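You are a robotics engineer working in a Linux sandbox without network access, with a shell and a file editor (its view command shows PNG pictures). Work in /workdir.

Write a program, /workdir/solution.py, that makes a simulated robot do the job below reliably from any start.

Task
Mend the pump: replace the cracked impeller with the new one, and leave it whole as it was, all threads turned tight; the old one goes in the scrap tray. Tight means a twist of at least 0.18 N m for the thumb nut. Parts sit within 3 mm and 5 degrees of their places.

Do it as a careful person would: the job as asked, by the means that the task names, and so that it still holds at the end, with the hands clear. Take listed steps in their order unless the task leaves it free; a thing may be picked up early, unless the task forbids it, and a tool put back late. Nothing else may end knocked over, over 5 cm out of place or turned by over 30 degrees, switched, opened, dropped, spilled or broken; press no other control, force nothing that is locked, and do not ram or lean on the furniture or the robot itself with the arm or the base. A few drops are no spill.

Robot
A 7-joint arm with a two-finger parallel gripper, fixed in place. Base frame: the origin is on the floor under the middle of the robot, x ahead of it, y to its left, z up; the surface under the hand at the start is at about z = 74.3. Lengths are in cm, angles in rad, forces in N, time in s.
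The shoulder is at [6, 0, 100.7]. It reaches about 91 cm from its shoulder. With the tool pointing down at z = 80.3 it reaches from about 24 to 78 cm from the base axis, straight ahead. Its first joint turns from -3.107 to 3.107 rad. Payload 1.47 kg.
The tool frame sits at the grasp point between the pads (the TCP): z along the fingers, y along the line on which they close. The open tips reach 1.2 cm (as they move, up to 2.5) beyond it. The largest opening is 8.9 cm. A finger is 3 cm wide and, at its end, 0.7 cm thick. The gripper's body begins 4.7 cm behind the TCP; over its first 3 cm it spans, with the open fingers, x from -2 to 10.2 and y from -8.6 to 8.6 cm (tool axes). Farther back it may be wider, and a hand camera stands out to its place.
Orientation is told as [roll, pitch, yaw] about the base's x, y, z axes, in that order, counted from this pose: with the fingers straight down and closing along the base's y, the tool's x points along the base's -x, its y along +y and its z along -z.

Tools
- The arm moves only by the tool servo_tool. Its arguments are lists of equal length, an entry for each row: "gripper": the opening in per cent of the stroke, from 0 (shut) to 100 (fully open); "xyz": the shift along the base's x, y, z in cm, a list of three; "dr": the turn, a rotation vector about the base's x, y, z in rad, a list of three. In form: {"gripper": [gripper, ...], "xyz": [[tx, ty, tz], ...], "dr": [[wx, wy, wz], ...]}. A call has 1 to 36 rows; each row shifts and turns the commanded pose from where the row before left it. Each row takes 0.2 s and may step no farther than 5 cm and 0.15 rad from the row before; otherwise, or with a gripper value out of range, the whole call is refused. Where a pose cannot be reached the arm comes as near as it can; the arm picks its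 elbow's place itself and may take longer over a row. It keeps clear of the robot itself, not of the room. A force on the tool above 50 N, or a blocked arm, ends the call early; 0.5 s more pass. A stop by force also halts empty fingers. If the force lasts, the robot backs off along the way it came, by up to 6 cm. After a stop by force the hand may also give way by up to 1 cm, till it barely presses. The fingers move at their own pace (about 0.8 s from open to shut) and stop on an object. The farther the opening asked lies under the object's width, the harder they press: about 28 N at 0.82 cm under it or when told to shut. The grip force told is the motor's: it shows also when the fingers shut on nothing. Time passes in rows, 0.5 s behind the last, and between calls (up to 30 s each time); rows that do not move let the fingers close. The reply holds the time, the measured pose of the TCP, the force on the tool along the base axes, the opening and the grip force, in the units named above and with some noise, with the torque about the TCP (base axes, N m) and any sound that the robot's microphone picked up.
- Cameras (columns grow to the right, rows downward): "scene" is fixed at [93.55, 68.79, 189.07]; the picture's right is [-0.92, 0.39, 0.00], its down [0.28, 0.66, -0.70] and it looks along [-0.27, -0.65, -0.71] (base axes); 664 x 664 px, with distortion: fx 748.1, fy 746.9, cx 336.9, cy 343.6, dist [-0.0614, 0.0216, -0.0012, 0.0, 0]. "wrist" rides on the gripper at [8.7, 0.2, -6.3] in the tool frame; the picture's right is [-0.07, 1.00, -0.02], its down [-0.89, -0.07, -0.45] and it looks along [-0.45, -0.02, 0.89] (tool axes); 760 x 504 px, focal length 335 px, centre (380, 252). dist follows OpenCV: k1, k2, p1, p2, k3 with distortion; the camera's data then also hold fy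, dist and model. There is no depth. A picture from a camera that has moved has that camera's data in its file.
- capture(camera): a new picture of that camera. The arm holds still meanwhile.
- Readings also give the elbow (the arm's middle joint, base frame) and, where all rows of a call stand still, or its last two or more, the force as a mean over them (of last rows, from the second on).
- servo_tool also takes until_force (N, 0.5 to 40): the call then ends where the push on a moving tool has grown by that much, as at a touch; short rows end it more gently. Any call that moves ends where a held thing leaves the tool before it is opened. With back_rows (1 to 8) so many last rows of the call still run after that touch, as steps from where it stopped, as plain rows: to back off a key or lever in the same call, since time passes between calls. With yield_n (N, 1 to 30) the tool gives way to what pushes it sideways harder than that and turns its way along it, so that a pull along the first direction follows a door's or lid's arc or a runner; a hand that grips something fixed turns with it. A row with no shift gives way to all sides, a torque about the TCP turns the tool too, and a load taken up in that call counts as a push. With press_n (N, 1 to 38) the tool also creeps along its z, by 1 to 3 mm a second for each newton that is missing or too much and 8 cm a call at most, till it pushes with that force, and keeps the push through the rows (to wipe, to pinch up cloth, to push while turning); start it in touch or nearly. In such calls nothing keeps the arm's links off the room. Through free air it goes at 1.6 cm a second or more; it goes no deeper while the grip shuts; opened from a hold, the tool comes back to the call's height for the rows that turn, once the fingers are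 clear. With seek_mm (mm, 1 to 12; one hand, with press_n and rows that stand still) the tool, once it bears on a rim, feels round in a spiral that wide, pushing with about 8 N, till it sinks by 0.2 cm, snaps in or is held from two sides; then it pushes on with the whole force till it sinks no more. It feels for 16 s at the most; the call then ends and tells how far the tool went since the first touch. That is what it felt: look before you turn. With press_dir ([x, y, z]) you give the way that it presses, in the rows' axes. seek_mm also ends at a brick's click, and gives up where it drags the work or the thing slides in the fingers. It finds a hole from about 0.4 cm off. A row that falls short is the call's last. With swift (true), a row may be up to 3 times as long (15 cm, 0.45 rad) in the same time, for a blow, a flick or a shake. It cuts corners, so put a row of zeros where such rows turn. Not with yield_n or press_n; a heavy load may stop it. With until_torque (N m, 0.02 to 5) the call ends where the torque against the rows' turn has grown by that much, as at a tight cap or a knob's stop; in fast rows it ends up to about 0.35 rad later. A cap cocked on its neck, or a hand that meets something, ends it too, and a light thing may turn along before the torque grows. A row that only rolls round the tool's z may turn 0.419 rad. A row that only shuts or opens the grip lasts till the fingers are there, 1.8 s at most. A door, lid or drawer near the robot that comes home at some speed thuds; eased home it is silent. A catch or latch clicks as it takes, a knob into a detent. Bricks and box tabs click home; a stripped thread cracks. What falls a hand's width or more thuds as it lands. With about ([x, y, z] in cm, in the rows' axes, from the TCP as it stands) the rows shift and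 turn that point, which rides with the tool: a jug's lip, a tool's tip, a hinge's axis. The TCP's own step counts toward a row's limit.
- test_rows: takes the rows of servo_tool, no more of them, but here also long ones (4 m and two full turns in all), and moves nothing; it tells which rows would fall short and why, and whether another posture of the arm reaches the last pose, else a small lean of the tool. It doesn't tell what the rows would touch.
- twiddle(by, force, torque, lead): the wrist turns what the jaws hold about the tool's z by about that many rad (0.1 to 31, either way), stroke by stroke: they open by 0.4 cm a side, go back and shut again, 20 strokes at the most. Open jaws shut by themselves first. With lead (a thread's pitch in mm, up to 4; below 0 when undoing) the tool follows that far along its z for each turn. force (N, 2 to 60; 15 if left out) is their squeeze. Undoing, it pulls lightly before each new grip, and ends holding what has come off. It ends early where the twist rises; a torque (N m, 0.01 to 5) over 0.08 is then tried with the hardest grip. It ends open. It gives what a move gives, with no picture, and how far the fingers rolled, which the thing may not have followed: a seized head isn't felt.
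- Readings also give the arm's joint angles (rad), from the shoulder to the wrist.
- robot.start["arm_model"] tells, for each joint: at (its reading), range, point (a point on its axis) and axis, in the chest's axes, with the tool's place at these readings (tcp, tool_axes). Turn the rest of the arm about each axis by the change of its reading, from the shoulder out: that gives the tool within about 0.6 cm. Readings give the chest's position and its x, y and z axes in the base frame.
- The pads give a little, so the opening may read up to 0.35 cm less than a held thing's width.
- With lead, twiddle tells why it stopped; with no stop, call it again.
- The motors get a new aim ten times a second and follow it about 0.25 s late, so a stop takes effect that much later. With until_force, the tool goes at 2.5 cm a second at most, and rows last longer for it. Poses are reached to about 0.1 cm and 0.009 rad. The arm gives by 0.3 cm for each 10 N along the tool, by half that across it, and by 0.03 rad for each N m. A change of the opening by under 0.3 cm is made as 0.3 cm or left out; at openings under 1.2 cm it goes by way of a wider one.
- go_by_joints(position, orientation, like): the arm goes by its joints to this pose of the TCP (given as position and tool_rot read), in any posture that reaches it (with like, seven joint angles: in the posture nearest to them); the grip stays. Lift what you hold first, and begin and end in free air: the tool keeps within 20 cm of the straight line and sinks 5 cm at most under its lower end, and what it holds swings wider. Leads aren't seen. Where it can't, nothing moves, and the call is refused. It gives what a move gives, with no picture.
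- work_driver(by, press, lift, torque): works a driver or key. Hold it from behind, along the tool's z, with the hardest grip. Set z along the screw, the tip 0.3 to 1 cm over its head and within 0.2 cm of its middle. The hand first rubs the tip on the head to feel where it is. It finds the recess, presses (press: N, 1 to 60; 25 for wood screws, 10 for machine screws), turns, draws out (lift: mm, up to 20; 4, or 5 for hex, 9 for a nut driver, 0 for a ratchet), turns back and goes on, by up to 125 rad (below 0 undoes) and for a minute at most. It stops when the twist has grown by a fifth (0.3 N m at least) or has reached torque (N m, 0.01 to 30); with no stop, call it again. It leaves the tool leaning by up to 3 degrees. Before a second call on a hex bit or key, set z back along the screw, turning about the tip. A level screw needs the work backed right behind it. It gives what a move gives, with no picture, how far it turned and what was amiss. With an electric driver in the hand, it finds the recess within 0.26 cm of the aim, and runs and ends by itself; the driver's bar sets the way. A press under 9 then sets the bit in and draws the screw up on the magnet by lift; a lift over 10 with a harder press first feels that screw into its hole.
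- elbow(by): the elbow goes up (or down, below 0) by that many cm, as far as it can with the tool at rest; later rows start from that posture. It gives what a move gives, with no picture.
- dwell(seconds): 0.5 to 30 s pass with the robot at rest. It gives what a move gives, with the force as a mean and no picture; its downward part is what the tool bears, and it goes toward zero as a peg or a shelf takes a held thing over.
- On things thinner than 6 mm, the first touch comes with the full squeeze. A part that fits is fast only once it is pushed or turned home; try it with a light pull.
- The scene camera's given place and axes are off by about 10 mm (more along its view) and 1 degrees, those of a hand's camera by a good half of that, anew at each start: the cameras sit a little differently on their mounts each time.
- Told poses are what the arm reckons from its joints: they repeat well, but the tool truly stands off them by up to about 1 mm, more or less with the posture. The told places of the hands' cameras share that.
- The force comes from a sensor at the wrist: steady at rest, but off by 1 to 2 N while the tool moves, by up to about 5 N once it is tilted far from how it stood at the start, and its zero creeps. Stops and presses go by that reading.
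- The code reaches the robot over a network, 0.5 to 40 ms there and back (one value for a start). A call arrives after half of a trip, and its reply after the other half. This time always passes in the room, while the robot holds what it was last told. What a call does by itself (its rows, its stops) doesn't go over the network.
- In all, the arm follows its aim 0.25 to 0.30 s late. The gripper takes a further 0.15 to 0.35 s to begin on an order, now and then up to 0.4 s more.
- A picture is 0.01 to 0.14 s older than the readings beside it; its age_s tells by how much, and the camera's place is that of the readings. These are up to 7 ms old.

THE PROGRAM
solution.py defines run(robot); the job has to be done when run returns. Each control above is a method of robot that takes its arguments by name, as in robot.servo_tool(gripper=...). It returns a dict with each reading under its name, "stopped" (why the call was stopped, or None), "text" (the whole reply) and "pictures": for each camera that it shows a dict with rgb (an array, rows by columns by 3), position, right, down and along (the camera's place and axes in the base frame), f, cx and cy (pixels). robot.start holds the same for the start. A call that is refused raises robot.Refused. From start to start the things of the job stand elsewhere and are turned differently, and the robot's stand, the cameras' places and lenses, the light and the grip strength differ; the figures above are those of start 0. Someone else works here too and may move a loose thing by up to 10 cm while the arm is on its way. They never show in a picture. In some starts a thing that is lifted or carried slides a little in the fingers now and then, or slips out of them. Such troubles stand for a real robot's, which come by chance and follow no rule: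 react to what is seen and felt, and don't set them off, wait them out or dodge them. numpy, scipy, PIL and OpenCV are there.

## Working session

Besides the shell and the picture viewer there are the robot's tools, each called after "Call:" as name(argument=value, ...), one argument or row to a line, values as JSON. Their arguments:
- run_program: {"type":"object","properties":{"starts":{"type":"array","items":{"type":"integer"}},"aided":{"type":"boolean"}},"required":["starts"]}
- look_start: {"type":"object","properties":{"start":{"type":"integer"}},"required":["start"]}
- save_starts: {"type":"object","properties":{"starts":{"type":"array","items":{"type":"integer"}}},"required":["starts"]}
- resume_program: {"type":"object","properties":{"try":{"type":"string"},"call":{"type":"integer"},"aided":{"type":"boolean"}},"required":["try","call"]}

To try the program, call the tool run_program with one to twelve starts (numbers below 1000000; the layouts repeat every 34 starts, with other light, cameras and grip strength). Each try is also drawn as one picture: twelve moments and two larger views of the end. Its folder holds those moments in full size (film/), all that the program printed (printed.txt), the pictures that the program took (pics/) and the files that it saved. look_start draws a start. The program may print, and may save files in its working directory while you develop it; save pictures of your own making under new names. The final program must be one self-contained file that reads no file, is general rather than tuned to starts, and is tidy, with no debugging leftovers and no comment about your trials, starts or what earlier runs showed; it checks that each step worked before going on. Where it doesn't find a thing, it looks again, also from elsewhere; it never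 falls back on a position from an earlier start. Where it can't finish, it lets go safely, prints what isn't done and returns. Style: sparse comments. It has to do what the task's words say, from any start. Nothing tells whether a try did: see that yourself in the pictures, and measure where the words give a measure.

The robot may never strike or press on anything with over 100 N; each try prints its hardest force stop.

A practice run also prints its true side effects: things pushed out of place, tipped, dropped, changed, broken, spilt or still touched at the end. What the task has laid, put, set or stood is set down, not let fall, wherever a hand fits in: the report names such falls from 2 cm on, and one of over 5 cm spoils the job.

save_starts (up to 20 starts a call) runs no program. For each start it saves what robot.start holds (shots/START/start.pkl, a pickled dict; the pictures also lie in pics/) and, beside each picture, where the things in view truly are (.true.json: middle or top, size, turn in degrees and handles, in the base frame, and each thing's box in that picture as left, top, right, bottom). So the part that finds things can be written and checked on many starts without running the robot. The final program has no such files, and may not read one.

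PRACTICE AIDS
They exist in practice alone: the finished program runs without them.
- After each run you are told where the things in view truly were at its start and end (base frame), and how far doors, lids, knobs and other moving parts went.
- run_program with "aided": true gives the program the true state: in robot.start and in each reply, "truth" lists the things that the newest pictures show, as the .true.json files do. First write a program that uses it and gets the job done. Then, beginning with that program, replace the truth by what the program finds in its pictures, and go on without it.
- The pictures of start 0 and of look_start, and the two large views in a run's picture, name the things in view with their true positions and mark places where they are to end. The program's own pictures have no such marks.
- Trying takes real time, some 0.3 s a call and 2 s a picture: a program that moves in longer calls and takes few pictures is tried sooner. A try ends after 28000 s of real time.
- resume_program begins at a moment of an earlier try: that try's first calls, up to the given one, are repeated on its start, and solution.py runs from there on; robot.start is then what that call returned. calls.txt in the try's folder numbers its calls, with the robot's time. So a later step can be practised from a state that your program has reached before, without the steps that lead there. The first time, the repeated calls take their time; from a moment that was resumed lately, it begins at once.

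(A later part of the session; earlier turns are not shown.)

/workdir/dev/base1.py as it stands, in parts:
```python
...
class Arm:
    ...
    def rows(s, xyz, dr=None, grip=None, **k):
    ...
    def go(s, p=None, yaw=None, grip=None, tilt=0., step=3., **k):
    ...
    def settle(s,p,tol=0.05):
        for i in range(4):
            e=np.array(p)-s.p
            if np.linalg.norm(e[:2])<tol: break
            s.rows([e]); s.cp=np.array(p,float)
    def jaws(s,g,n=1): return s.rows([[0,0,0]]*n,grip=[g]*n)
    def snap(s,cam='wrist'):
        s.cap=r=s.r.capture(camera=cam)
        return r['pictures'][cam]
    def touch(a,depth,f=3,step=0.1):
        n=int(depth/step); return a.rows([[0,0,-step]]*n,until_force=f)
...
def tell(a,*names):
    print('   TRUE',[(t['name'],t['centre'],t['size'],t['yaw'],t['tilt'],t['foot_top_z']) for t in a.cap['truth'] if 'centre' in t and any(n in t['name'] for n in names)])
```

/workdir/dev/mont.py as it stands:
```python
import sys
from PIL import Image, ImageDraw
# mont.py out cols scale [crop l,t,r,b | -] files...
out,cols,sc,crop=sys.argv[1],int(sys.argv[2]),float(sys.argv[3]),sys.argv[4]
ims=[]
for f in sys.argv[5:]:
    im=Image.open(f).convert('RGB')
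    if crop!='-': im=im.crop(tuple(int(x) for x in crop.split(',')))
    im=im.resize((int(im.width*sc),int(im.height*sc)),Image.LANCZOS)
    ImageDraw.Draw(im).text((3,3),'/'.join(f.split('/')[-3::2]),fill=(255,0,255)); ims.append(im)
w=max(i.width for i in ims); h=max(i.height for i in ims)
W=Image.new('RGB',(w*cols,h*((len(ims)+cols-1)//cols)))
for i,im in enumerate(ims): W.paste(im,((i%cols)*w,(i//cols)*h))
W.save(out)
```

View /workdir/v/a.png

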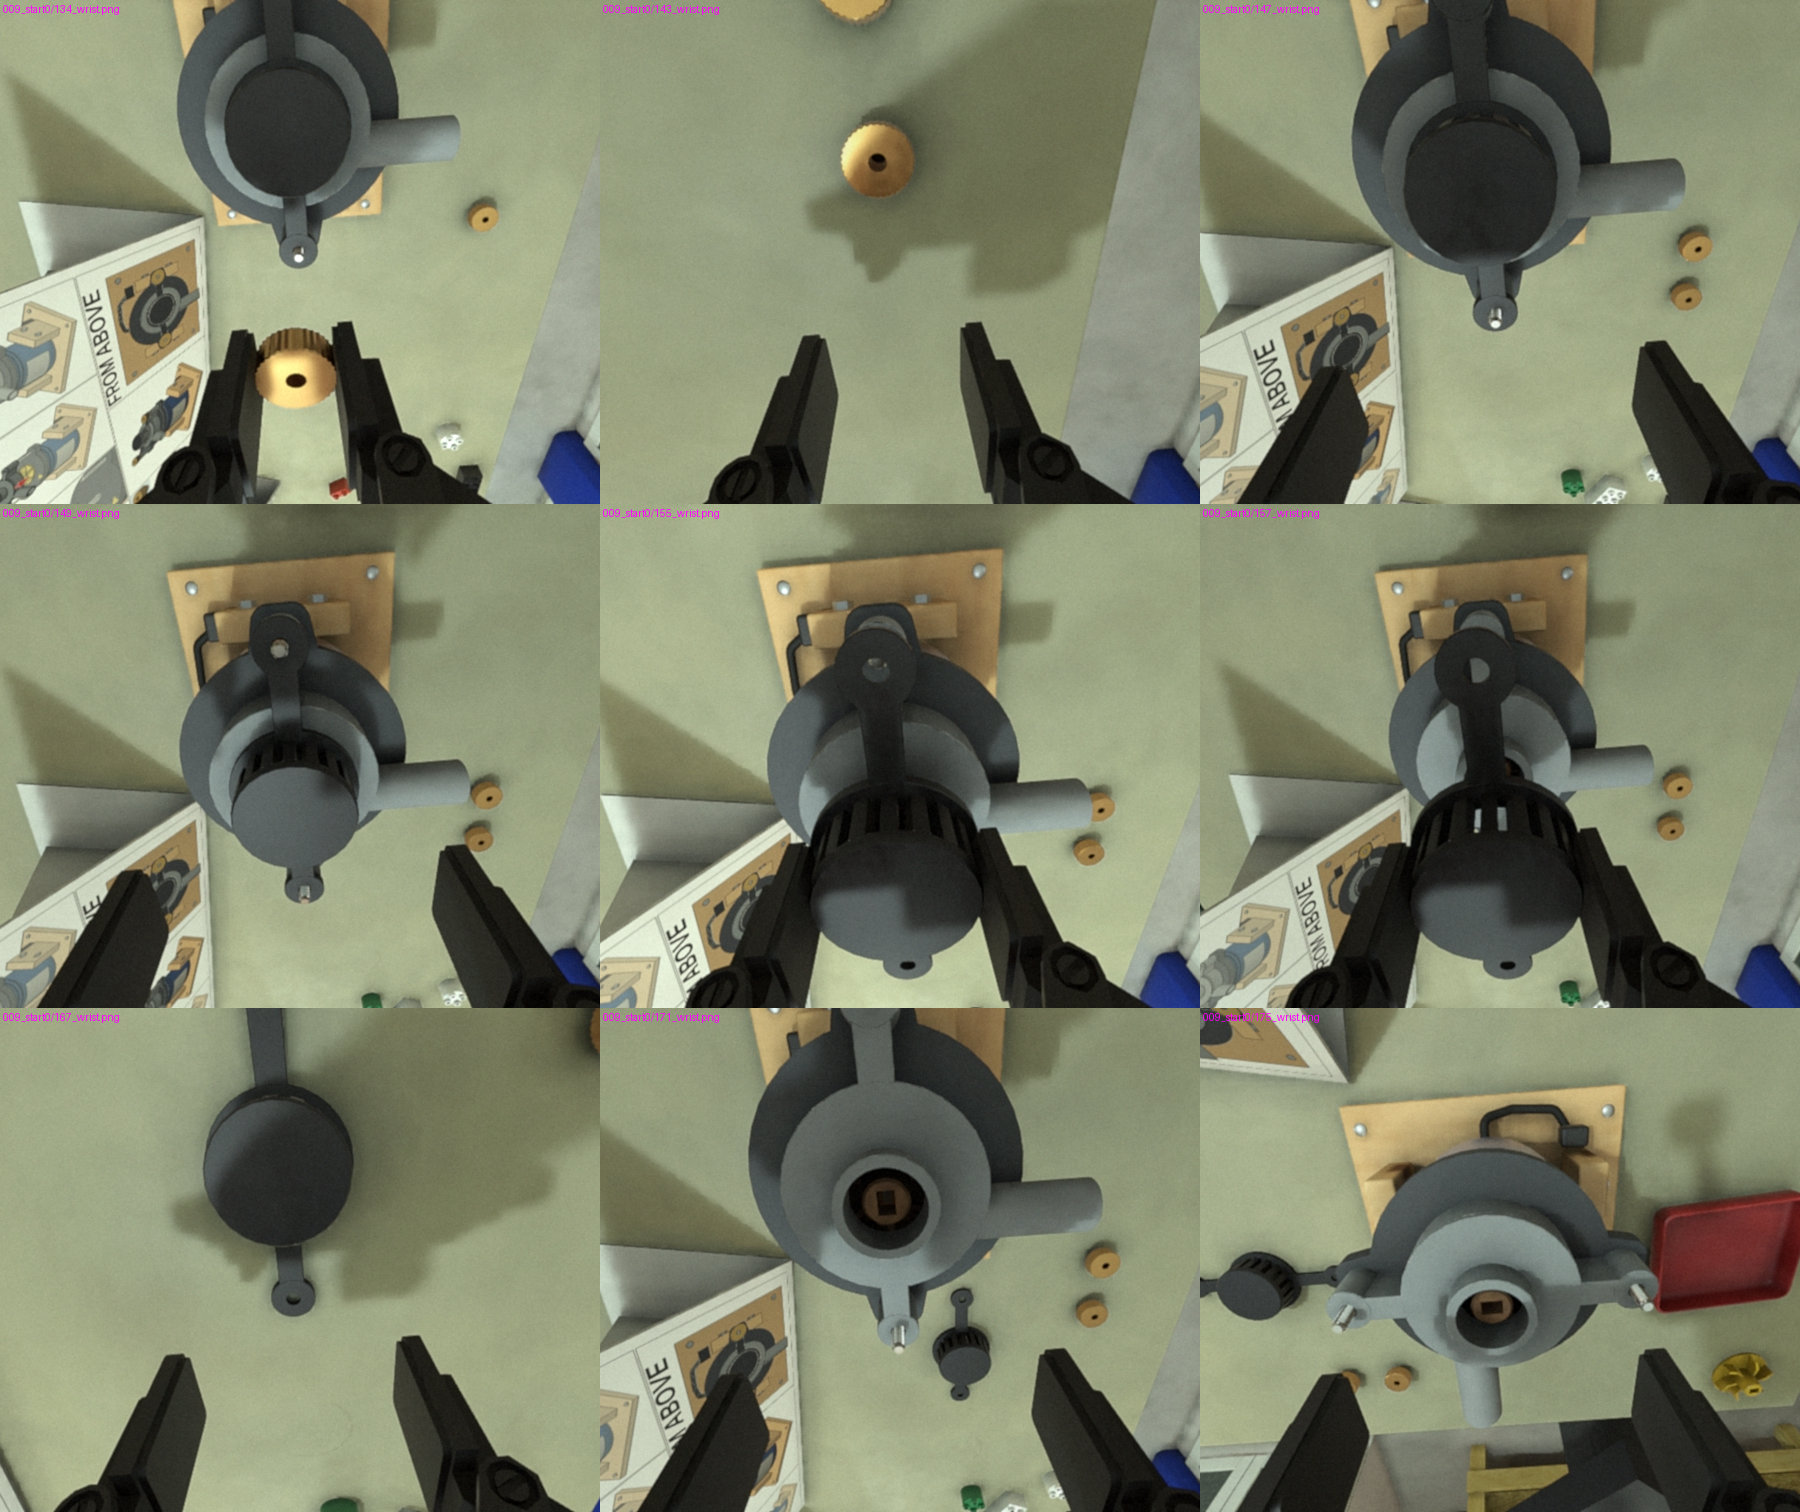

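```bash
cd /workdir; cat dev/base1.py > solution.py; cat >> solution.py <<'EOF'
def run(robot):
    a=Arm(robot)
    c=np.array([60.05,-29.77,0]); py=np.radians(-133); u=np.array([np.cos(py),np.sin(py),0]); v=np.array([-u[1],u[0],0])
    y0=py+np.pi
    a.go(c+Z*96,y0,60)
    a.go(c+Z*92.1,y0,step=1); a.settle(c+Z*92.1); a.jaws(0); a.snap()
    for i in range(3): a.go(a.cp+Z*1.3,step=0.2)
    a.snap(); a.go(c+Z*99); a.snap(); tell(a,'housing')
    s=c-29*u-18*v
    a.go(s+Z*99); a.snap(); a.go(s+Z*80.5); a.touch(2); a.jaws(60); a.snap(); a.go(s+Z*85); a.snap(); a.go(s+Z*86-u*6); a.snap(); a.go(s+Z*100); tell(a,'housing')
    a.go(c+Z*100,y0,50)
    a.go(c+Z*95-u*6); a.snap()
    a.go(c+Z*94); a.snap()
    a.go(c+Z*94,y0+np.pi/2); a.snap()
    a.go(c+Z*94,y0)
    a.go(c+Z*91.6,y0,35,step=1); a.settle(c+Z*91.6); a.jaws(0); a.snap()
    for i in range(6): a.go(a.cp+Z*0.4,step=0.2)
    a.snap(); a.go(c+Z*96); a.snap(); tell(a,'cracked')
    s=np.array([41.4,-40.6,0])
    a.go(s+Z*98); a.go(s+Z*80); a.touch(2); a.jaws(40); a.snap(); a.go(s+Z*85); a.snap(); a.go(s+Z*98); a.snap(); tell(a,'cracked')
    a.go(c+Z*98,y0,100)
    a.go(c+Z*94-u*6); a.snap()
    a.go(c+Z*93); a.snap()
    a.go(c+Z*93,y0+np.pi/2); a.snap()
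    a.go(c+Z*93+u*0,y0+np.pi); a.snap()
    a.go(c+Z*98,y0)
EOF
```

```text
(no output)
```

Call:
resume_program(
  try="009_start0",
  call=146,
  aided=true,
)

```text
start 0: the program ran to its end; ended at 516 s after 61 calls; force stops 0; side effects: none; picture: runs/010_start0/film.png
truly, at the start (base frame, cm): new impeller middle [24.9, -33.9, 75.6], turned 53.0 degrees; pump housing middle [58.3, -28.2, 89.0], turned -133.0 degrees; pump strainer middle [60.0, -29.8, 90.9], turned -133.0 degrees; thumb nut middle [64.7, -24.9, 90.9], turned -133.0 degrees; thumb nut middle [55.4, -34.6, 90.9], turned -133.0 degrees; sump scrap top [41.4, -40.6, 74.7], turned -129.0 degrees; scrap tray middle [41.4, -40.6, 75.5], turned -129.0 degrees
truly, at the end (base frame, cm): new impeller middle [24.9, -33.9, 75.6], turned 53.0 degrees; pump housing middle [65.1, 5.4, 76.2], turned -137.0 degrees; pump strainer middle [70.8, -9.6, 75.7], turned -133.0 degrees; thumb nut middle [58.3, -3.8, 75.1], turned 148.0 degrees; thumb nut middle [54.4, -8.2, 75.1], turned -76.0 degrees; cracked impeller middle [41.5, -40.6, 76.0], turned -133.0 degrees; sump scrap top [41.4, -40.6, 74.7], turned -129.0 degrees; scrap tray middle [41.4, -40.6, 75.5], turned -129.0 degrees; leaflet middle [95.5, -24.8, 87.0], turned -143.0 degrees
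 T [0.01, -0.06, 0.0] gap 1.88 27.9 q7 1.684
servo t 484.3 p [60.04, -29.81, 92.32] r [0.0, 0.004, 0.82] F [0.5, 0.5, -11.4] T [0.0, 0.02, 0.0] gap 1.88 28.7 q7 1.686
servo t 486.2 p [59.98, -29.77, 92.95] r [-0.002, 0.003, 0.82] F [0.2, -0.3, -0.6] T [-0.04, 0.05, 0.0] gap 1.88 27.8 q7 1.689
servo t 488.1 p [60.06, -29.73, 93.44] r [-0.002, 0.003, 0.82] F [0.2, 0.0, -0.4] T [-0.01, 0.04, 0.01] gap 1.88 27.5 q7 1.689
servo t 489.2 p [60.04, -29.74, 93.84] r [-0.002, 0.003, 0.82] F [0.3, 0.2, -0.6] T [-0.02, 0.07, 0.0] gap 1.88 27.8 q7 1.691
servo t 489.9 p [60.0, -29.76, 95.79] r [0.0, 0.003, 0.82] F [0.2, 0.0, -1.0] T [0.0, 0.03, 0.0] gap 1.88 28.4 q7 1.695
   TRUE [('cracked impeller', [60.0, -29.8, 92.8], [6.1, 6.1, 2.7], -133.0, 0, [91.5, 94.2])]
servo t 492.1 p [41.42, -40.54, 97.89] r [-0.002, 0.002, 0.822] F [0.5, 0.2, -0.2] T [-0.04, 0.08, 0.0] gap 1.88 28.1 q7 1.372
servo t 493.8 p [41.4, -40.61, 79.93] r [-0.004, 0.004, 0.82] F [0.2, -0.2, -0.1] T [0.02, 0.04, -0.01] gap 1.88 27.4 q7 1.258
servo t 496.8 p [41.43, -40.61, 78.99] r [-0.002, 0.004, 0.82] F [0.2, 0.1, 0.5] T [-0.02, 0.03, 0.01] gap 1.88 27.9 q7 1.25
     ["stopped in row 12: the force on the tool changed by as much as was asked; the commanded pose now lies on the row's line, as far along as the tool got"]
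servo t 497.9 p [41.43, -40.61, 78.99] r [-0.002, 0.004, 0.82] F [0.2, 0.0, 0.2] T [-0.01, 0.03, 0.0] gap 3.55 0.0 q7 1.25
servo t 499.0 p [41.37, -40.54, 84.98] r [-0.004, 0.004, 0.82] F [0.3, 0.1, -0.1] T [0.0, 0.05, 0.0] gap 3.55 0.0 q7 1.299
servo t 500.6 p [41.39, -40.52, 97.97] r [-0.002, 0.004, 0.82] F [0.3, 0.0, -0.4] T [0.0, 0.06, 0.01] gap 3.55 0.1 q7 1.37
   TRUE [('cracked impeller', [41.5, -40.6, 76.0], [6.1, 6.1, 2.7], -133.0, 0, [74.7, 77.4])]
servo t 502.7 p [60.0, -29.82, 98.01] r [-0.002, 0.005, 0.82] F [0.2, -0.3, 0.3] T [0.04, 0.03, 0.0] gap 8.88 0.1 q7 1.696
servo t 503.8 p [64.12, -25.48, 94.02] r [-0.002, 0.003, 0.818] F [0.2, 0.1, 0.1] T [-0.03, 0.04, -0.02] gap 8.88 0.1 q7 1.784
servo t 504.9 p [59.99, -29.71, 92.98] r [0.0, 0.0, 0.822] F [0.4, 0.6, 0.1] T [-0.08, 0.05, -0.01] gap 8.88 0.0 q7 1.682
servo t 507.9 p [60.02, -29.76, 93.03] r [0.0, 0.005, 2.393] F [0.4, 0.1, -0.1] T [0.0, 0.07, 0.0] gap 8.88 0.1 q7 0.195
servo t 510.8 p [60.02, -29.8, 93.01] r [0.002, -0.003, -2.318] F [0.6, 0.3, 0.0] T [-0.04, 0.08, 0.0] gap 8.88 0.0 q7 -1.297
servo t 516.1 p [60.01, -29.8, 98.05] r [0.0, 0.0, 0.817] F [0.3, -0.1, 0.1] T [0.03, 0.06, 0.0] gap 8.88 0.0 q7 1.696
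```

```bash
cd /workdir; head -42 runs/010_start0/printed.txt | cut -c1-150; ls runs/010_start0/pics | grep png | tr '\n' ' '; tail -1 runs/010_start0/calls.txt
```

```text
servo t 442.4 p [60.04, -29.79, 96.01] r [-0.004, 0.0, 0.81] F [0.6, 0.4, 0.0] T [-0.04, 0.09, -0.01] gap 5.35 0.1 q7 1.705
servo t 443.7 p [60.02, -29.78, 91.99] r [-0.002, 0.0, 0.813] F [0.0, 0.1, 0.1] T [0.0, 0.01, -0.01] gap 5.35 0.2 q7 1.693
servo t 445.5 p [59.98, -29.78, 92.07] r [0.0, 0.0, 0.813] F [0.0, 0.0, 0.0] T [0.0, 0.01, 0.0] gap 4.0 27.4 q7 1.693
servo t 447.4 p [60.0, -29.79, 93.39] r [0.0, 0.0, 0.813] F [0.2, 0.1, -1.2] T [-0.03, 0.03, -0.01] gap 4.0 28.1 q7 1.696
servo t 449.4 p [60.03, -29.77, 94.71] r [-0.002, 0.0, 0.813] F [0.2, 0.0, -1.5] T [-0.01, 0.02, -0.01] gap 4.0 27.8 q7 1.7
servo t 451.3 p [60.03, -29.8, 96.07] r [-0.002, 0.0, 0.813] F [0.1, -0.1, -1.4] T [0.01, 0.02, 0.0] gap 4.0 27.6 q7 1.703
servo t 452.2 p [59.97, -29.82, 99.03] r [0.0, 0.0, 0.812] F [0.3, 0.2, -1.5] T [-0.03, 0.04, -0.01] gap 4.0 28.0 q7 1.709
   TRUE [('pump housing', [58.3, -28.2, 96.0], [15.6, 13.1, 3.9], -134.0, 0, [94.1, 97.9])]
servo t 455.2 p [66.63, 3.58, 99.06] r [-0.002, 0.002, 0.812] F [0.4, -0.4, -1.4] T [0.02, 0.05, 0.01] gap 3.95 27.6 q7 2.314
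servo t 457.1 p [66.59, 3.6, 80.63] r [-0.002, 0.0, 0.812] F [0.1, 0.0, -1.0] T [0.0, 0.01, -0.01] gap 3.95 27.5 q7 2.288
servo t 460.1 p [66.66, 3.64, 79.67] r [0.004, -0.003, 0.813] F [0.3, -0.1, 0.1] T [0.0, 0.05, 0.0] gap 3.95 28.0 q7 2.279
     ["stopped in row 12: the force on the tool changed by as much as was asked; the commanded pose now lies on the row's line, as far along as the to
servo t 461.2 p [66.66, 3.63, 79.67] r [0.004, -0.003, 0.813] F [0.0, 0.0, 0.0] T [-0.02, 0.02, 0.0] gap 5.33 0.0 q7 2.279
servo t 462.1 p [66.57, 3.74, 85.01] r [0.0, 0.005, 0.813] F [0.5, 0.2, -0.3] T [-0.03, 0.07, 0.0] gap 5.33 0.0 q7 2.3
servo t 463.3 p [70.7, 8.12, 85.99] r [0.0, 0.007, 0.813] F [0.2, 0.1, -0.1] T [-0.03, 0.02, 0.01] gap 5.33 0.1 q7 2.372
servo t 465.0 p [66.57, 3.77, 99.88] r [0.001, 0.005, 0.815] F [0.4, 0.4, -0.8] T [-0.05, 0.08, -0.02] gap 5.33 0.0 q7 2.321
   TRUE [('pump housing', [65.1, 5.4, 76.2], [15.6, 13.1, 3.9], -137.0, 0, [74.3, 78.2])]
servo t 468.7 p [60.0, -29.71, 99.96] r [0.0, 0.004, 0.824] F [0.1, 0.2, 0.0] T [-0.02, 0.01, 0.0] gap 4.45 0.0 q7 1.705
servo t 470.6 p [64.03, -25.42, 95.01] r [-0.003, 0.003, 0.822] F [0.4, 0.0, -0.2] T [0.0, 0.06, 0.0] gap 4.45 0.1 q7 1.792
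servo t 471.7 p [59.95, -29.76, 94.05] r [-0.003, 0.002, 0.822] F [0.7, -0.1, -0.2] T [0.02, 0.12, 0.01] gap 4.45 0.0 q7 1.693
servo t 474.7 p [59.98, -29.76, 94.04] r [0.0, 0.005, 2.392] F [0.3, 0.1, -0.2] T [0.0, 0.04, 0.01] gap 4.45 0.1 q7 0.202
servo t 477.8 p [59.98, -29.84, 93.98] r [-0.002, 0.003, 0.82] F [0.3, -0.1, 0.0] T [0.01, 0.05, -0.01] gap 4.45 0.1 q7 1.689
servo t 478.9 p [59.98, -29.74, 91.65] r [-0.002, 0.003, 0.82] F [0.5, 0.0, 0.0] T [0.0, 0.07, 0.0] gap 3.12 0.0 q7 1.684
servo t 479.6 p [60.04, -29.78, 91.62] r [-0.002, 0.003, 0.82] F [0.4, 0.1, -0.2] T [-0.01, 0.07, 0.0] gap 3.12 0.0 q7 1.684
servo t 480.9 p [60.01, -29.75, 91.62] r [0.0, 0.003, 0.82] F [-1.3, 1.2, 0.3] T [0.03, 0.06, 0.01] gap 1.88 27.9 q7 1.684
servo t 482.1 p [60.0, -29.76, 91.62] r [0.0, 0.002, 0.822] F [2.4, 1.7, -6.4] T [0.0, 0.03, 0.0] gap 1.88 27.7 q7 1.684
servo t 483.2 p [59.99, -29.77, 91.69] r [0.002, 0.002, 0.82] F [3.6, 0.6, -11.3] T [0.01, -0.06, 0.0] gap 1.88 27.9 q7 1.684
servo t 484.3 p [60.04, -29.81, 92.32] r [0.0, 0.004, 0.82] F [0.5, 0.5, -11.4] T [0.0, 0.02, 0.0] gap 1.88 28.7 q7 1.686
servo t 486.2 p [59.98, -29.77, 92.95] r [-0.002, 0.003, 0.82] F [0.2, -0.3, -0.6] T [-0.04, 0.05, 0.0] gap 1.88 27.8 q7 1.689
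servo t 488.1 p [60.06, -29.73, 93.44] r [-0.002, 0.003, 0.82] F [0.2, 0.0, -0.4] T [-0.01, 0.04, 0.01] gap 1.88 27.5 q7 1.689
servo t 489.2 p [60.04, -29.74, 93.84] r [-0.002, 0.003, 0.82] F [0.3, 0.2, -0.6] T [-0.02, 0.07, 0.0] gap 1.88 27.8 q7 1.691
servo t 489.9 p [60.0, -29.76, 95.79] r [0.0, 0.003, 0.82] F [0.2, 0.0, -1.0] T [0.0, 0.03, 0.0] gap 1.88 28.4 q7 1.695
   TRUE [('cracked impeller', [60.0, -29.8, 92.8], [6.1, 6.1, 2.7], -133.0, 0, [91.5, 94.2])]
servo t 492.1 p [41.42, -40.54, 97.89] r [-0.002, 0.002, 0.822] F [0.5, 0.2, -0.2] T [-0.04, 0.08, 0.0] gap 1.88 28.1 q7 1.372
servo t 493.8 p [41.4, -40.61, 79.93] r [-0.004, 0.004, 0.82] F [0.2, -0.2, -0.1] T [0.02, 0.04, -0.01] gap 1.88 27.4 q7 1.258
servo t 496.8 p [41.43, -40.61, 78.99] r [-0.002, 0.004, 0.82] F [0.2, 0.1, 0.5] T [-0.02, 0.03, 0.01] gap 1.88 27.9 q7 1.25
     ["stopped in row 12: the force on the tool changed by as much as was asked; the commanded pose now lies on the row's line, as far along as the to
servo t 497.9 p [41.43, -40.61, 78.99] r [-0.002, 0.004, 0.82] F [0.2, 0.0, 0.2] T [-0.01, 0.03, 0.0] gap 3.55 0.0 q7 1.25
servo t 499.0 p [41.37, -40.54, 84.98] r [-0.004, 0.004, 0.82] F [0.3, 0.1, -0.1] T [0.0, 0.05, 0.0] gap 3.55 0.0 q7 1.299
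servo t 500.6 p [41.39, -40.52, 97.97] r [-0.002, 0.004, 0.82] F [0.3, 0.0, -0.4] T [0.0, 0.06, 0.01] gap 3.55 0.1 q7 1.37
   TRUE [('cracked impeller', [41.5, -40.6, 76.0], [6.1, 6.1, 2.7], -133.0, 0, [74.7, 77.4])]
servo t 502.7 p [60.0, -29.82, 98.01] r [-0.002, 0.005, 0.82] F [0.2, -0.3, 0.3] T [0.04, 0.03, 0.0] gap 8.88 0.1 q7 1.696
177_wrist.png 181_wrist.png 185_wrist.png 188_wrist.png 190_wrist.png 194_wrist.png 196_wrist.png 198_wrist.png 202_wrist.png 204_wrist.png 206_wrist.png 212_wrist.png 219_wrist.png 221_wrist.png 226_wrist.png 228_wrist.png 230_wrist.png 234_wrist.png 236_wrist.png 238_wrist.png 240_wrist.png 207 516.1 s servo_tool
```

```bash
cd /workdir; P=runs/010_start0/pics; python3 dev/mont.py v/a.png 3 1 80,0,680,504 $P/{188,190,198,202,206,221,228,234,238}_wrist.png
```

```text
(no output)
```

View /workdir/v/a.png

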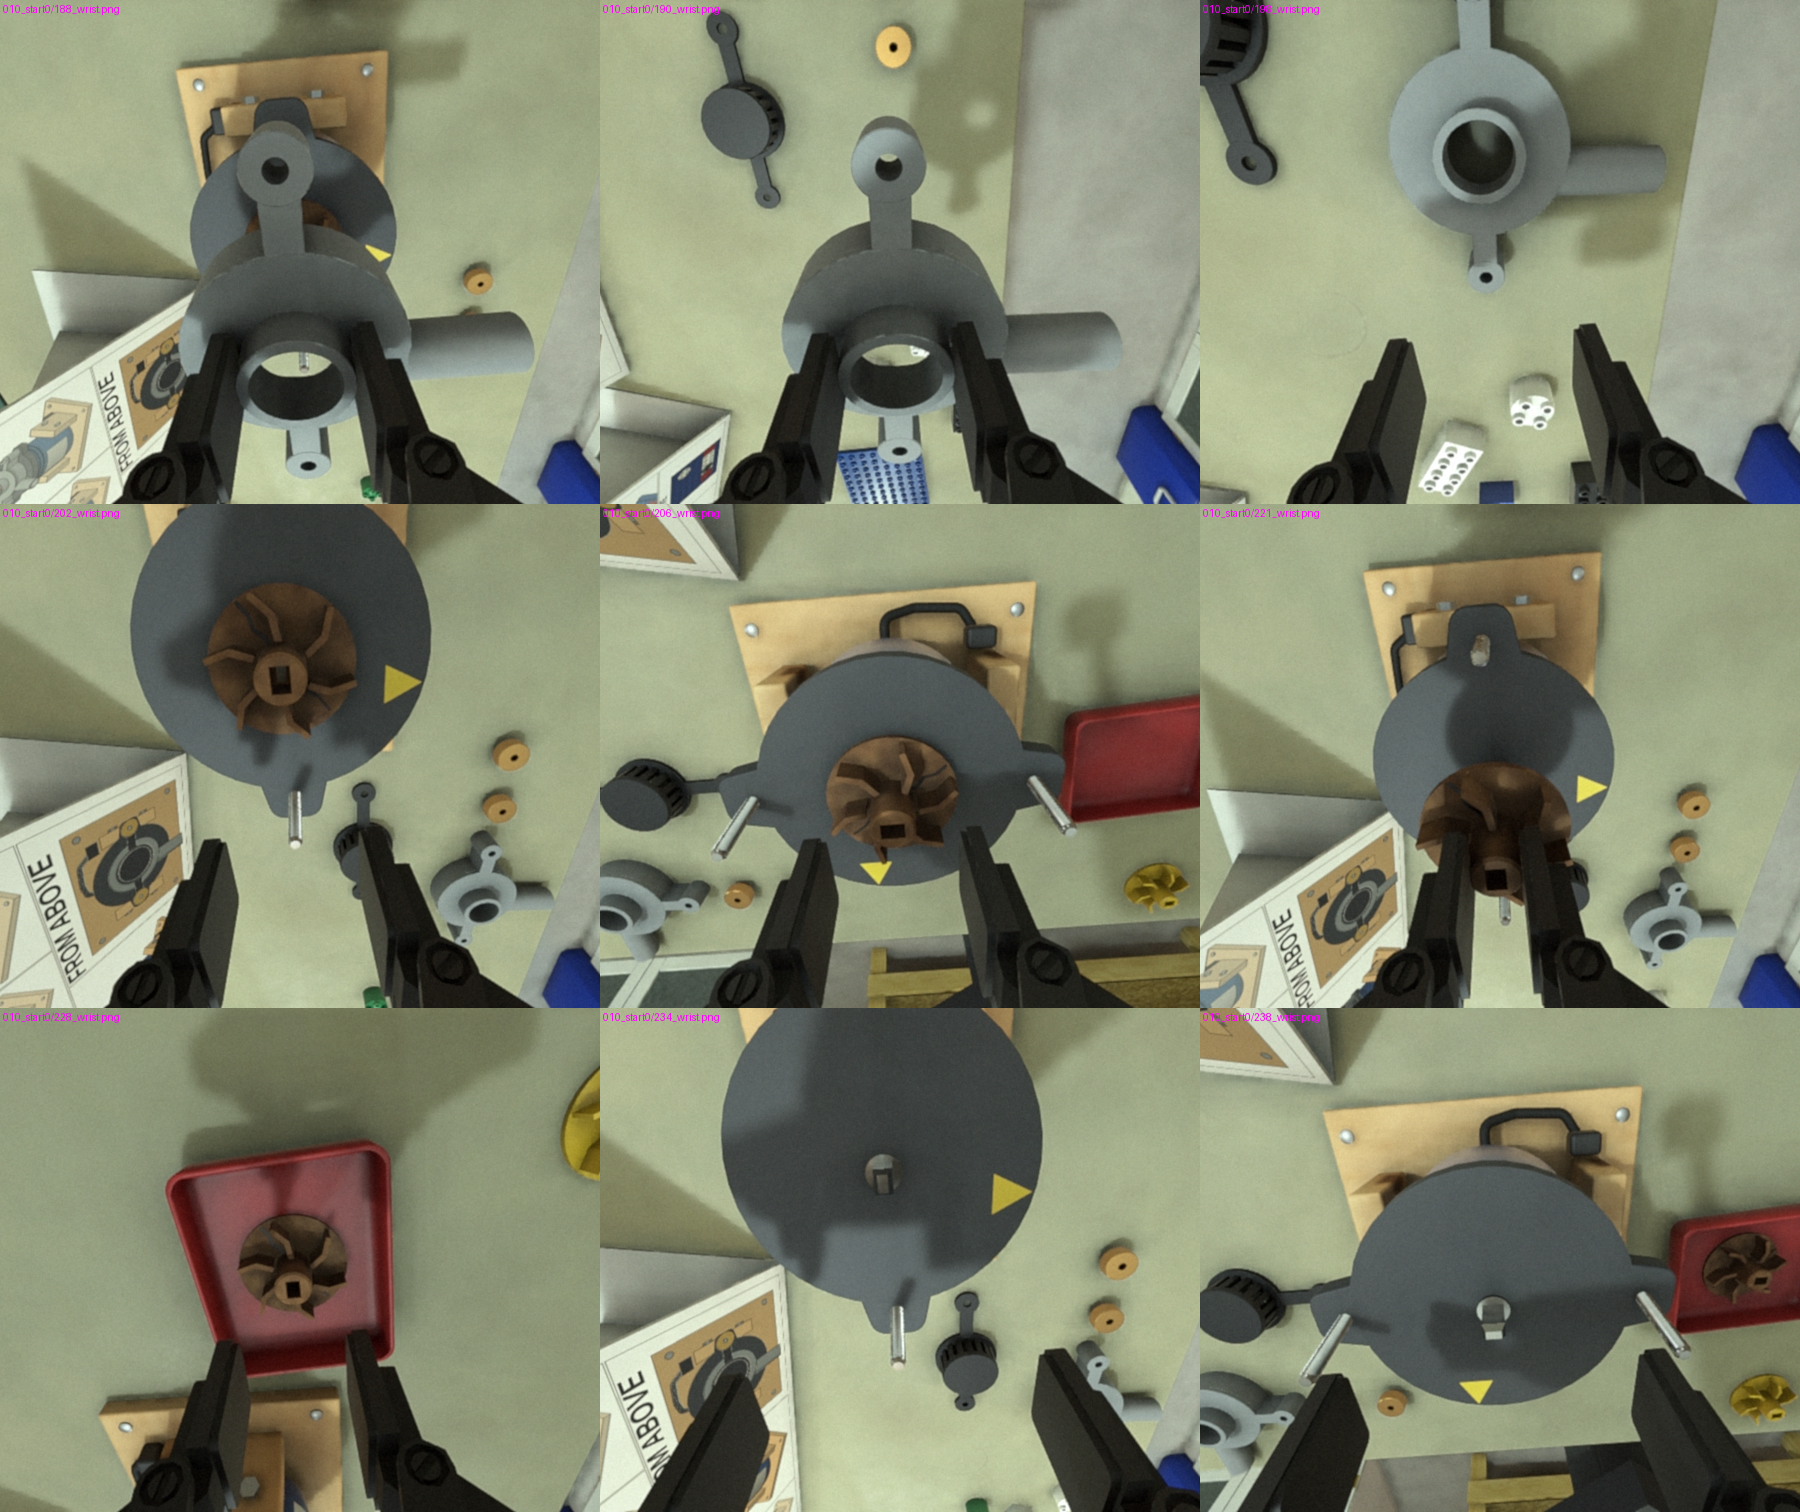

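```bash
cd /workdir; cat dev/base1.py > solution.py; cat >> solution.py <<'EOF'
def run(robot):
    a=Arm(robot)
    c=np.array([60.02,-29.78,0]); py=np.radians(-133); u=np.array([np.cos(py),np.sin(py),0]); v=np.array([-u[1],u[0],0])
    y0=py+np.pi
    def pick(s,z,yaw,g):
        s=np.array(list(s)+[0])
        a.go(s+Z*98,yaw,g); a.go(s+Z*(z+3)); a.go(s+Z*z,step=1); a.settle(s+Z*z); a.jaws(0); a.go(s+Z*(z+3),step=1); a.go(s+Z*98)
    pick((24.9,-33.9),78.6,np.radians(53),35)
    a.go(c+Z*98,y0); a.go(c+Z*94); a.settle(c+Z*94); a.snap(); tell(a,'new')
    a.touch(3,4); a.snap(); tell(a,'new')
    for f in (8,15,25):
        a.rows([[0,0,0]]*8,press_n=f)
    a.snap(); tell(a,'new')
    a.jaws(35); a.go(c+Z*95); a.snap(); tell(a,'new'); a.go(c+Z*99)
    ph=np.radians(-137); s=np.array([65.1,5.4])+2.33*np.array([-np.sin(ph),np.cos(ph)])
    pick(s,79.25,ph+np.pi,60)
    a.go(c+Z*98,y0); a.go(c+Z*96.8); a.settle(c+Z*96.8); a.snap(); tell(a,'hous')
    a.touch(3,4); a.touch(3,4); a.snap(); tell(a,'hous')
    a.rows([[0,0,0]]*8,press_n=10)
    a.jaws(60); a.go(c+Z*96); a.snap(); tell(a,'hous'); a.go(c+Z*99)
    pick((70.8,-9.6),77.6,y0,75)
    a.go(c+Z*98,y0); a.go(c+Z*95); a.settle(c+Z*95); a.snap(); tell(a,'strain')
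    a.touch(3,4); a.snap(); tell(a,'strain')
    a.rows([[0,0,0]]*8,press_n=10)
    a.jaws(75); a.go(c+Z*97); a.snap(); tell(a,'strain'); a.go(c+Z*99)
    pick((54.4,-8.2),77.0,y0,45)
    n=np.array([55.4,-34.6,0])
    a.go(n+Z*98,y0); a.go(n+Z*95); a.settle(n+Z*95); a.snap(); tell(a,'nut')
    a.touch(3,3); a.snap(); tell(a,'nut')
EOF
```

```text
(no output)
```

Call:
resume_program(
  try="010_start0",
  call=207,
  aided=true,
)

```text
start 0: the program ran to its end; ended at 622 s after 79 calls; force stops 0; side effects: sump housing is still touched; sump nut1 is still touched; picture: runs/011_start0/film.png
truly, at the start (base frame, cm): new impeller middle [24.9, -33.9, 75.6], turned 53.0 degrees; pump housing middle [58.3, -28.2, 89.0], turned -133.0 degrees; pump strainer middle [60.0, -29.8, 90.9], turned -133.0 degrees; thumb nut middle [64.7, -24.9, 90.9], turned -133.0 degrees; thumb nut middle [55.4, -34.6, 90.9], turned -133.0 degrees; sump scrap top [41.4, -40.6, 74.7], turned -129.0 degrees; scrap tray middle [41.4, -40.6, 75.5], turned -129.0 degrees
truly, at the end (base frame, cm): new impeller middle [60.1, -29.8, 88.9], turned 46.0 degrees; pump housing middle [56.7, -26.2, 89.5], turned -129.0 degrees; pump strainer middle [85.2, -44.5, 76.0], turned 56.0 degrees; thumb nut middle [58.3, -3.8, 75.1], turned 148.0 degrees; thumb nut middle [55.4, -34.6, 91.5], turned -76.0 degrees; cracked impeller middle [41.5, -40.6, 76.0], turned -133.0 degrees; sump scrap top [41.4, -40.6, 74.7], turned -129.0 degrees; scrap tray middle [41.4, -40.6, 75.5], turned -129.0 degrees; leaflet middle [95.5, -24.8, 87.0], turned -143.0 degrees
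trainer', [60.0, -29.8, 93.7], [15.8, 6.3, 2.8], -133.0, 2, [92.1, 95.3])]
servo t 598.7 p [60.02, -29.75, 95.55] r [0.0, -0.004, 0.82] F [-1.6, 1.3, 9.9] T [0.27, 0.29, 0.01] gap 5.47 27.5 q7 1.686
servo t 600.2 p [59.97, -29.74, 95.52] r [0.0, -0.005, 0.82] F [0.3, -0.2, 0.1] T [0.05, 0.07, 0.01] gap 6.67 0.1 q7 1.686
     ['heard: thud']
servo t 600.9 p [59.97, -29.8, 96.28] r [-0.004, 0.003, 0.82] F [0.5, -0.1, -0.2] T [0.02, 0.07, 0.0] gap 6.67 0.1 q7 1.693
   TRUE [('pump strainer', [85.2, -44.5, 76.0], [15.8, 6.3, 2.8], 56.0, 174, [74.0, 78.0])]
servo t 601.6 p [59.92, -29.73, 98.3] r [0.0, 0.004, 0.82] F [0.4, 0.0, -0.3] T [0.01, 0.08, 0.01] gap 6.67 0.2 q7 1.696
servo t 604.5 p [54.42, -8.22, 97.4] r [0.0, 0.004, 0.82] F [0.5, 0.0, 0.0] T [0.01, 0.09, -0.01] gap 4.0 0.2 q7 2.136
servo t 607.0 p [54.45, -8.15, 79.47] r [0.0, 0.004, 0.82] F [0.7, 0.0, -0.1] T [0.0, 0.12, -0.01] gap 4.0 0.1 q7 2.044
servo t 608.2 p [54.47, -8.18, 76.64] r [0.0, 0.002, 0.82] F [-0.7, 0.2, 3.9] T [0.09, 0.13, 0.01] gap 4.0 1.1 q7 2.018
servo t 608.9 p [54.34, -8.18, 76.7] r [0.0, 0.004, 0.82] F [0.4, -0.3, 0.4] T [0.04, 0.07, -0.01] gap 4.0 0.2 q7 2.021
servo t 609.6 p [54.4, -8.18, 77.08] r [0.0, 0.004, 0.82] F [0.3, -0.2, 0.0] T [0.04, 0.06, -0.01] gap 4.0 0.1 q7 2.023
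servo t 610.9 p [54.4, -8.18, 77.07] r [0.0, 0.004, 0.82] F [0.4, -0.1, 0.1] T [0.02, 0.08, 0.0] gap 2.73 27.8 q7 2.023
servo t 612.8 p [54.39, -8.27, 79.95] r [0.0, 0.005, 0.82] F [0.5, -0.1, -1.0] T [0.02, 0.09, 0.0] gap 2.73 27.4 q7 2.044
servo t 614.5 p [54.38, -8.19, 98.01] r [0.0, 0.005, 0.82] F [0.8, 0.1, -0.9] T [-0.02, 0.12, 0.0] gap 2.73 28.2 q7 2.138
servo t 616.9 p [55.34, -34.61, 98.01] r [0.0, 0.002, 0.822] F [0.7, 0.5, -0.4] T [-0.07, 0.1, 0.0] gap 2.73 27.8 q7 1.574
servo t 617.6 p [55.43, -34.61, 95.11] r [-0.003, 0.004, 0.822] F [0.4, -0.1, 0.1] T [-0.01, 0.07, 0.0] gap 2.73 28.0 q7 1.569
   TRUE [('thumb nut', [58.3, -3.8, 75.1], [2.7, 2.7, 1.7], 148.0, 0, [74.3, 76.0]), ('thumb nut', [55.4, -34.6, 93.2], [2.7, 2.7, 1.7], -76.0, 0, [92.3, 94.0])]
servo t 621.6 p [55.42, -34.63, 93.45] r [0.0, 0.003, 0.821] F [0.5, -0.1, 0.1] T [0.01, 0.1, -0.02] gap 2.73 27.9 q7 1.566
     ["stopped in row 18: the force on the tool changed by as much as was asked; the commanded pose now lies on the row's line, as far along as the tool got"]
   TRUE [('thumb nut', [58.3, -3.8, 75.1], [2.7, 2.7, 1.7], 148.0, 0, [74.3, 76.0]), ('thumb nut', [55.4, -34.6, 91.5], [2.7, 2.7, 1.7], -76.0, 0, [90.6, 92.3])]
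```

```bash
cd /workdir; cat runs/011_start0/printed.txt | grep -v "gap [^ ]* 0.[0-9] q7" | sed 's/the force on the tool changed by as much as was asked.*//' | cut -c1-230 | sed -n '4,62p'; ls runs/011_start0/pics | grep png | tr '\n' ' '; tail -1 runs/011_start0/calls.txt
```

```text
servo t 531.4 p [60.08, -29.8, 97.99] r [0.0, 0.0, 0.826] F [0.3, -0.2, -0.5] T [0.02, 0.06, 0.01] gap 1.88 27.7 q7 1.705
servo t 532.4 p [60.09, -29.78, 94.1] r [-0.002, 0.0, 0.826] F [0.4, 0.0, 0.0] T [-0.01, 0.07, 0.0] gap 1.88 28.0 q7 1.696
servo t 533.1 p [60.0, -29.75, 93.97] r [0.0, 0.0, 0.826] F [0.6, 0.0, -0.3] T [-0.01, 0.09, 0.01] gap 1.88 28.0 q7 1.696
   TRUE [('new impeller', [60.0, -29.8, 91.0], [6.1, 6.1, 2.7], 47.0, 0, [89.6, 92.4])]
servo t 536.4 p [60.06, -29.79, 92.99] r [-0.002, 0.0, 0.826] F [0.9, -0.3, 0.1] T [0.0, 0.04, 0.01] gap 1.88 28.0 q7 1.693
     ["stopped in row 14: 
   TRUE [('new impeller', [60.0, -29.8, 90.0], [6.1, 6.1, 2.7], 47.0, 0, [88.6, 91.4])]
servo t 538.5 p [60.07, -29.8, 92.96] r [-0.002, -0.002, 0.826] F [-2.1, 1.6, 8.0] T [0.1, 0.17, -0.01] gap 1.88 28.3 q7 1.693
servo t 540.6 p [60.08, -29.76, 92.54] r [-0.004, -0.004, 0.826] F [-5.2, 4.6, 15.3] T [0.21, 0.3, -0.03] gap 1.88 27.8 q7 1.689
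servo t 542.8 p [60.1, -29.76, 91.93] r [-0.007, -0.005, 0.826] F [-6.9, 6.2, 22.9] T [0.23, 0.34, -0.04] gap 1.93 27.5 q7 1.688
   TRUE [('new impeller', [60.1, -29.8, 89.0], [6.1, 6.1, 2.7], 47.0, 2, [87.6, 90.5])]
   TRUE [('new impeller', [60.1, -29.8, 89.0], [6.1, 6.1, 2.7], 47.0, 2, [87.5, 90.5])]
servo t 553.1 p [67.0, 3.64, 78.49] r [0.0, -0.002, 0.75] F [0.3, 0.1, 12.9] T [-0.17, 0.19, 0.02] gap 6.47 7.4 q7 2.332
     ['stopped in row 1: the held thing left the tool; the commanded pose is now the measured one']
servo t 558.5 p [66.66, 3.63, 79.23] r [0.002, 0.0, 0.75] F [0.5, -0.2, 0.1] T [0.04, 0.11, 0.0] gap 3.95 27.7 q7 2.334
servo t 559.6 p [66.62, 3.66, 82.21] r [0.0, 0.0, 0.75] F [0.6, 0.2, -1.4] T [-0.04, 0.08, 0.0] gap 3.95 28.0 q7 2.342
servo t 561.5 p [66.68, 3.64, 98.09] r [0.0, -0.002, 0.75] F [0.3, -0.4, -1.1] T [0.06, 0.04, 0.0] gap 3.95 27.7 q7 2.372
servo t 564.6 p [59.92, -29.86, 97.97] r [0.0, 0.0, 0.82] F [0.5, 0.2, -1.6] T [-0.04, 0.08, 0.03] gap 3.95 27.9 q7 1.696
servo t 565.3 p [59.94, -29.85, 96.73] r [0.0, 0.0, 0.82] F [0.5, 0.1, -1.1] T [-0.02, 0.08, 0.0] gap 3.95 28.7 q7 1.695
servo t 566.0 p [59.97, -29.73, 96.8] r [-0.002, 0.0, 0.82] F [0.6, -0.1, -1.2] T [0.0, 0.1, 0.01] gap 3.95 27.6 q7 1.696
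servo t 566.8 p [60.08, -29.79, 96.8] r [-0.002, 0.0, 0.82] F [0.5, -0.2, -1.2] T [0.02, 0.07, -0.01] gap 3.95 27.8 q7 1.696
servo t 567.5 p [59.98, -29.75, 96.83] r [0.0, 0.0, 0.82] F [0.5, 0.0, -1.2] T [-0.02, 0.08, 0.0] gap 3.95 27.8 q7 1.696
servo t 568.2 p [60.09, -29.8, 96.8] r [-0.002, 0.0, 0.82] F [0.5, -0.3, -1.3] T [0.01, 0.07, 0.0] gap 3.95 27.7 q7 1.696
   TRUE [('pump housing', [58.3, -28.3, 93.8], [15.6, 13.1, 3.9], -130.0, 0, [91.8, 95.8])]
servo t 571.6 p [60.01, -29.88, 95.76] r [0.0, 0.0, 0.82] F [0.2, 0.2, 0.2] T [-0.03, 0.06, 0.01] gap 3.95 28.1 q7 1.693
     ["stopped in row 14: 
servo t 573.1 p [60.01, -29.88, 95.76] r [0.0, 0.0, 0.82] F [0.7, 0.1, 0.5] T [-0.01, 0.11, -0.01] gap 3.95 27.8 q7 1.693
     ["stopped in row 5: 
   TRUE [('pump housing', [58.2, -28.4, 92.8], [15.6, 13.1, 3.9], -130.0, 0, [90.8, 94.7])]
servo t 575.2 p [60.01, -29.88, 95.76] r [-0.002, 0.0, 0.82] F [-1.8, 1.8, 8.4] T [0.06, 0.27, -0.02] gap 3.95 28.1 q7 1.693
   TRUE [('pump housing', [58.2, -28.4, 92.7], [15.6, 13.1, 3.9], -129.0, 0, [90.8, 94.7])]
servo t 588.5 p [70.79, -9.54, 77.61] r [-0.002, 0.0, 0.82] F [0.2, 0.0, -0.1] T [0.02, 0.03, 0.0] gap 5.45 27.7 q7 2.032
servo t 589.6 p [70.8, -9.57, 80.64] r [-0.002, 0.0, 0.82] F [0.4, 0.1, -0.6] T [0.0, 0.07, 0.0] gap 5.45 27.7 q7 2.037
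servo t 591.3 p [70.77, -9.53, 97.97] r [0.0, 0.002, 0.82] F [0.5, -0.1, -1.0] T [0.02, 0.09, -0.01] gap 5.45 27.9 q7 2.077
servo t 593.6 p [59.98, -29.74, 97.94] r [-0.002, 0.0, 0.82] F [0.5, -0.5, -0.6] T [0.06, 0.1, 0.0] gap 5.45 27.6 q7 1.695
servo t 594.3 p [60.06, -29.74, 95.6] r [-0.002, 0.0, 0.82] F [-0.5, 0.8, 8.7] T [0.07, 0.34, 0.0] gap 5.47 27.9 q7 1.689
servo t 595.0 p [60.03, -29.77, 95.59] r [-0.001, -0.004, 0.822] F [-2.6, 1.7, 16.4] T [0.26, 0.44, 0.01] gap 5.47 27.7 q7 1.686
   TRUE [('pump strainer', [60.0, -29.8, 93.7], [15.8, 6.3, 2.8], -133.0, 2, [92.1, 95.3])]
servo t 596.5 p [60.04, -29.73, 95.56] r [0.0, -0.002, 0.82] F [0.5, 0.4, 0.5] T [0.07, 0.09, 0.0] gap 5.47 28.2 q7 1.688
     ["stopped in row 5: 
   TRUE [('pump strainer', [60.0, -29.8, 93.7], [15.8, 6.3, 2.8], -133.0, 2, [92.1, 95.3])]
servo t 598.7 p [60.02, -29.75, 95.55] r [0.0, -0.004, 0.82] F [-1.6, 1.3, 9.9] T [0.27, 0.29, 0.01] gap 5.47 27.5 q7 1.686
     ['heard: thud']
   TRUE [('pump strainer', [85.2, -44.5, 76.0], [15.8, 6.3, 2.8], 56.0, 174, [74.0, 78.0])]
servo t 608.2 p [54.47, -8.18, 76.64] r [0.0, 0.002, 0.82] F [-0.7, 0.2, 3.9] T [0.09, 0.13, 0.01] gap 4.0 1.1 q7 2.018
servo t 610.9 p [54.4, -8.18, 77.07] r [0.0, 0.004, 0.82] F [0.4, -0.1, 0.1] T [0.02, 0.08, 0.0] gap 2.73 27.8 q7 2.023
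servo t 612.8 p [54.39, -8.27, 79.95] r [0.0, 0.005, 0.82] F [0.5, -0.1, -1.0] T [0.02, 0.09, 0.0] gap 2.73 27.4 q7 2.044
servo t 614.5 p [54.38, -8.19, 98.01] r [0.0, 0.005, 0.82] F [0.8, 0.1, -0.9] T [-0.02, 0.12, 0.0] gap 2.73 28.2 q7 2.138
servo t 616.9 p [55.34, -34.61, 98.01] r [0.0, 0.002, 0.822] F [0.7, 0.5, -0.4] T [-0.07, 0.1, 0.0] gap 2.73 27.8 q7 1.574
servo t 617.6 p [55.43, -34.61, 95.11] r [-0.003, 0.004, 0.822] F [0.4, -0.1, 0.1] T [-0.01, 0.07, 0.0] gap 2.73 28.0 q7 1.569
   TRUE [('thumb nut', [58.3, -3.8, 75.1], [2.7, 2.7, 1.7], 148.0, 0, [74.3, 76.0]), ('thumb nut', [55.4, -34.6, 93.2], [2.7, 2.7, 1.7], -76.0, 0, [92.3, 94.0])]
servo t 621.6 p [55.42, -34.63, 93.45] r [0.0, 0.003, 0.821] F [0.5, -0.1, 0.1] T [0.01, 0.1, -0.02] gap 2.73 27.9 q7 1.566
     ["stopped in row 18: 
   TRUE [('thumb nut', [58.3, -3.8, 75.1], [2.7, 2.7, 1.7], 148.0, 0, [74.3, 76.0]), ('thumb nut', [55.4, -34.6, 91.5], [2.7, 2.7, 1.7], -76.0, 0, [90.6, 92.3])]
253_wrist.png 255_wrist.png 259_wrist.png 263_wrist.png 281_wrist.png 284_wrist.png 289_wrist.png 304_wrist.png 306_wrist.png 310_wrist.png 323_wrist.png 325_wrist.png 286 621.6 s capture
```

```bash
cd /workdir; P=runs/011_start0/pics; python3 dev/mont.py v/a.png 3 1 130,60,630,504 $P/{253,259,263,281,304,325}_wrist.png; cat $P/253_wrist.json; ls runs/011_start0/pics | head -5; cat runs/011_start0/calls.txt | sed -n '208,286p' | tr '\n' ';' | sed 's/servo_tool/S/g; s/capture/C/g'
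```

```text
{"position": [54.01, -36.09, 100.31], "right": [-0.6863, 0.7272, 0.0138], "down": [0.6522, 0.6069, 0.4542], "along": [0.3219, 0.3207, -0.8908], "f": 334.8, "cx": 380.0, "cy": 252.0, "age_s": 0.04}253_wrist.json
253_wrist.png
255_wrist.json
255_wrist.png
259_wrist.json
208 521.4 s S;209 523.1 s S;210 524.2 s S;211 525.5 s S;212 526.6 s S;213 528.4 s S;214 531.4 s S;215 532.4 s S;216 533.1 s S;217 533.1 s C;218 536.4 s S;219 536.4 s C;220 538.5 s S;221 540.6 s S;222 542.8 s S;223 542.8 s C;224 544.7 s S;225 545.6 s S;226 545.6 s C;227 546.6 s S;228 549.5 s S;229 551.4 s S;230 553.1 s S;231 554.2 s S;232 555.7 s S;233 556.5 s S;234 557.2 s S;235 558.5 s S;236 559.6 s S;237 561.5 s S;238 564.6 s S;239 565.3 s S;240 566.0 s S;241 566.8 s S;242 567.5 s S;243 568.2 s S;244 568.2 s C;245 571.6 s S;246 573.1 s S;247 573.1 s C;248 575.2 s S;249 577.2 s S;250 577.9 s S;251 577.9 s C;252 578.8 s S;253 580.9 s S;254 582.6 s S;255 583.8 s S;256 584.5 s S;257 585.2 s S;258 585.9 s S;259 586.6 s S;260 588.5 s S;261 589.6 s S;262 591.3 s S;263 593.6 s S;264 594.3 s S;265 595.0 s S;266 595.0 s C;267 596.5 s S;268 596.5 s C;269 598.7 s S;270 600.2 s S;271 600.9 s S;272 600.9 s C;273 601.6 s S;274 604.5 s S;275 607.0 s S;276 608.2 s S;277 608.9 s S;278 609.6 s S;279 610.9 s S;280 612.8 s S;281 614.5 s S;282 616.9 s S;283 617.6 s S;284 617.6 s C;285 621.6 s S;286 621.6 s C;
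```

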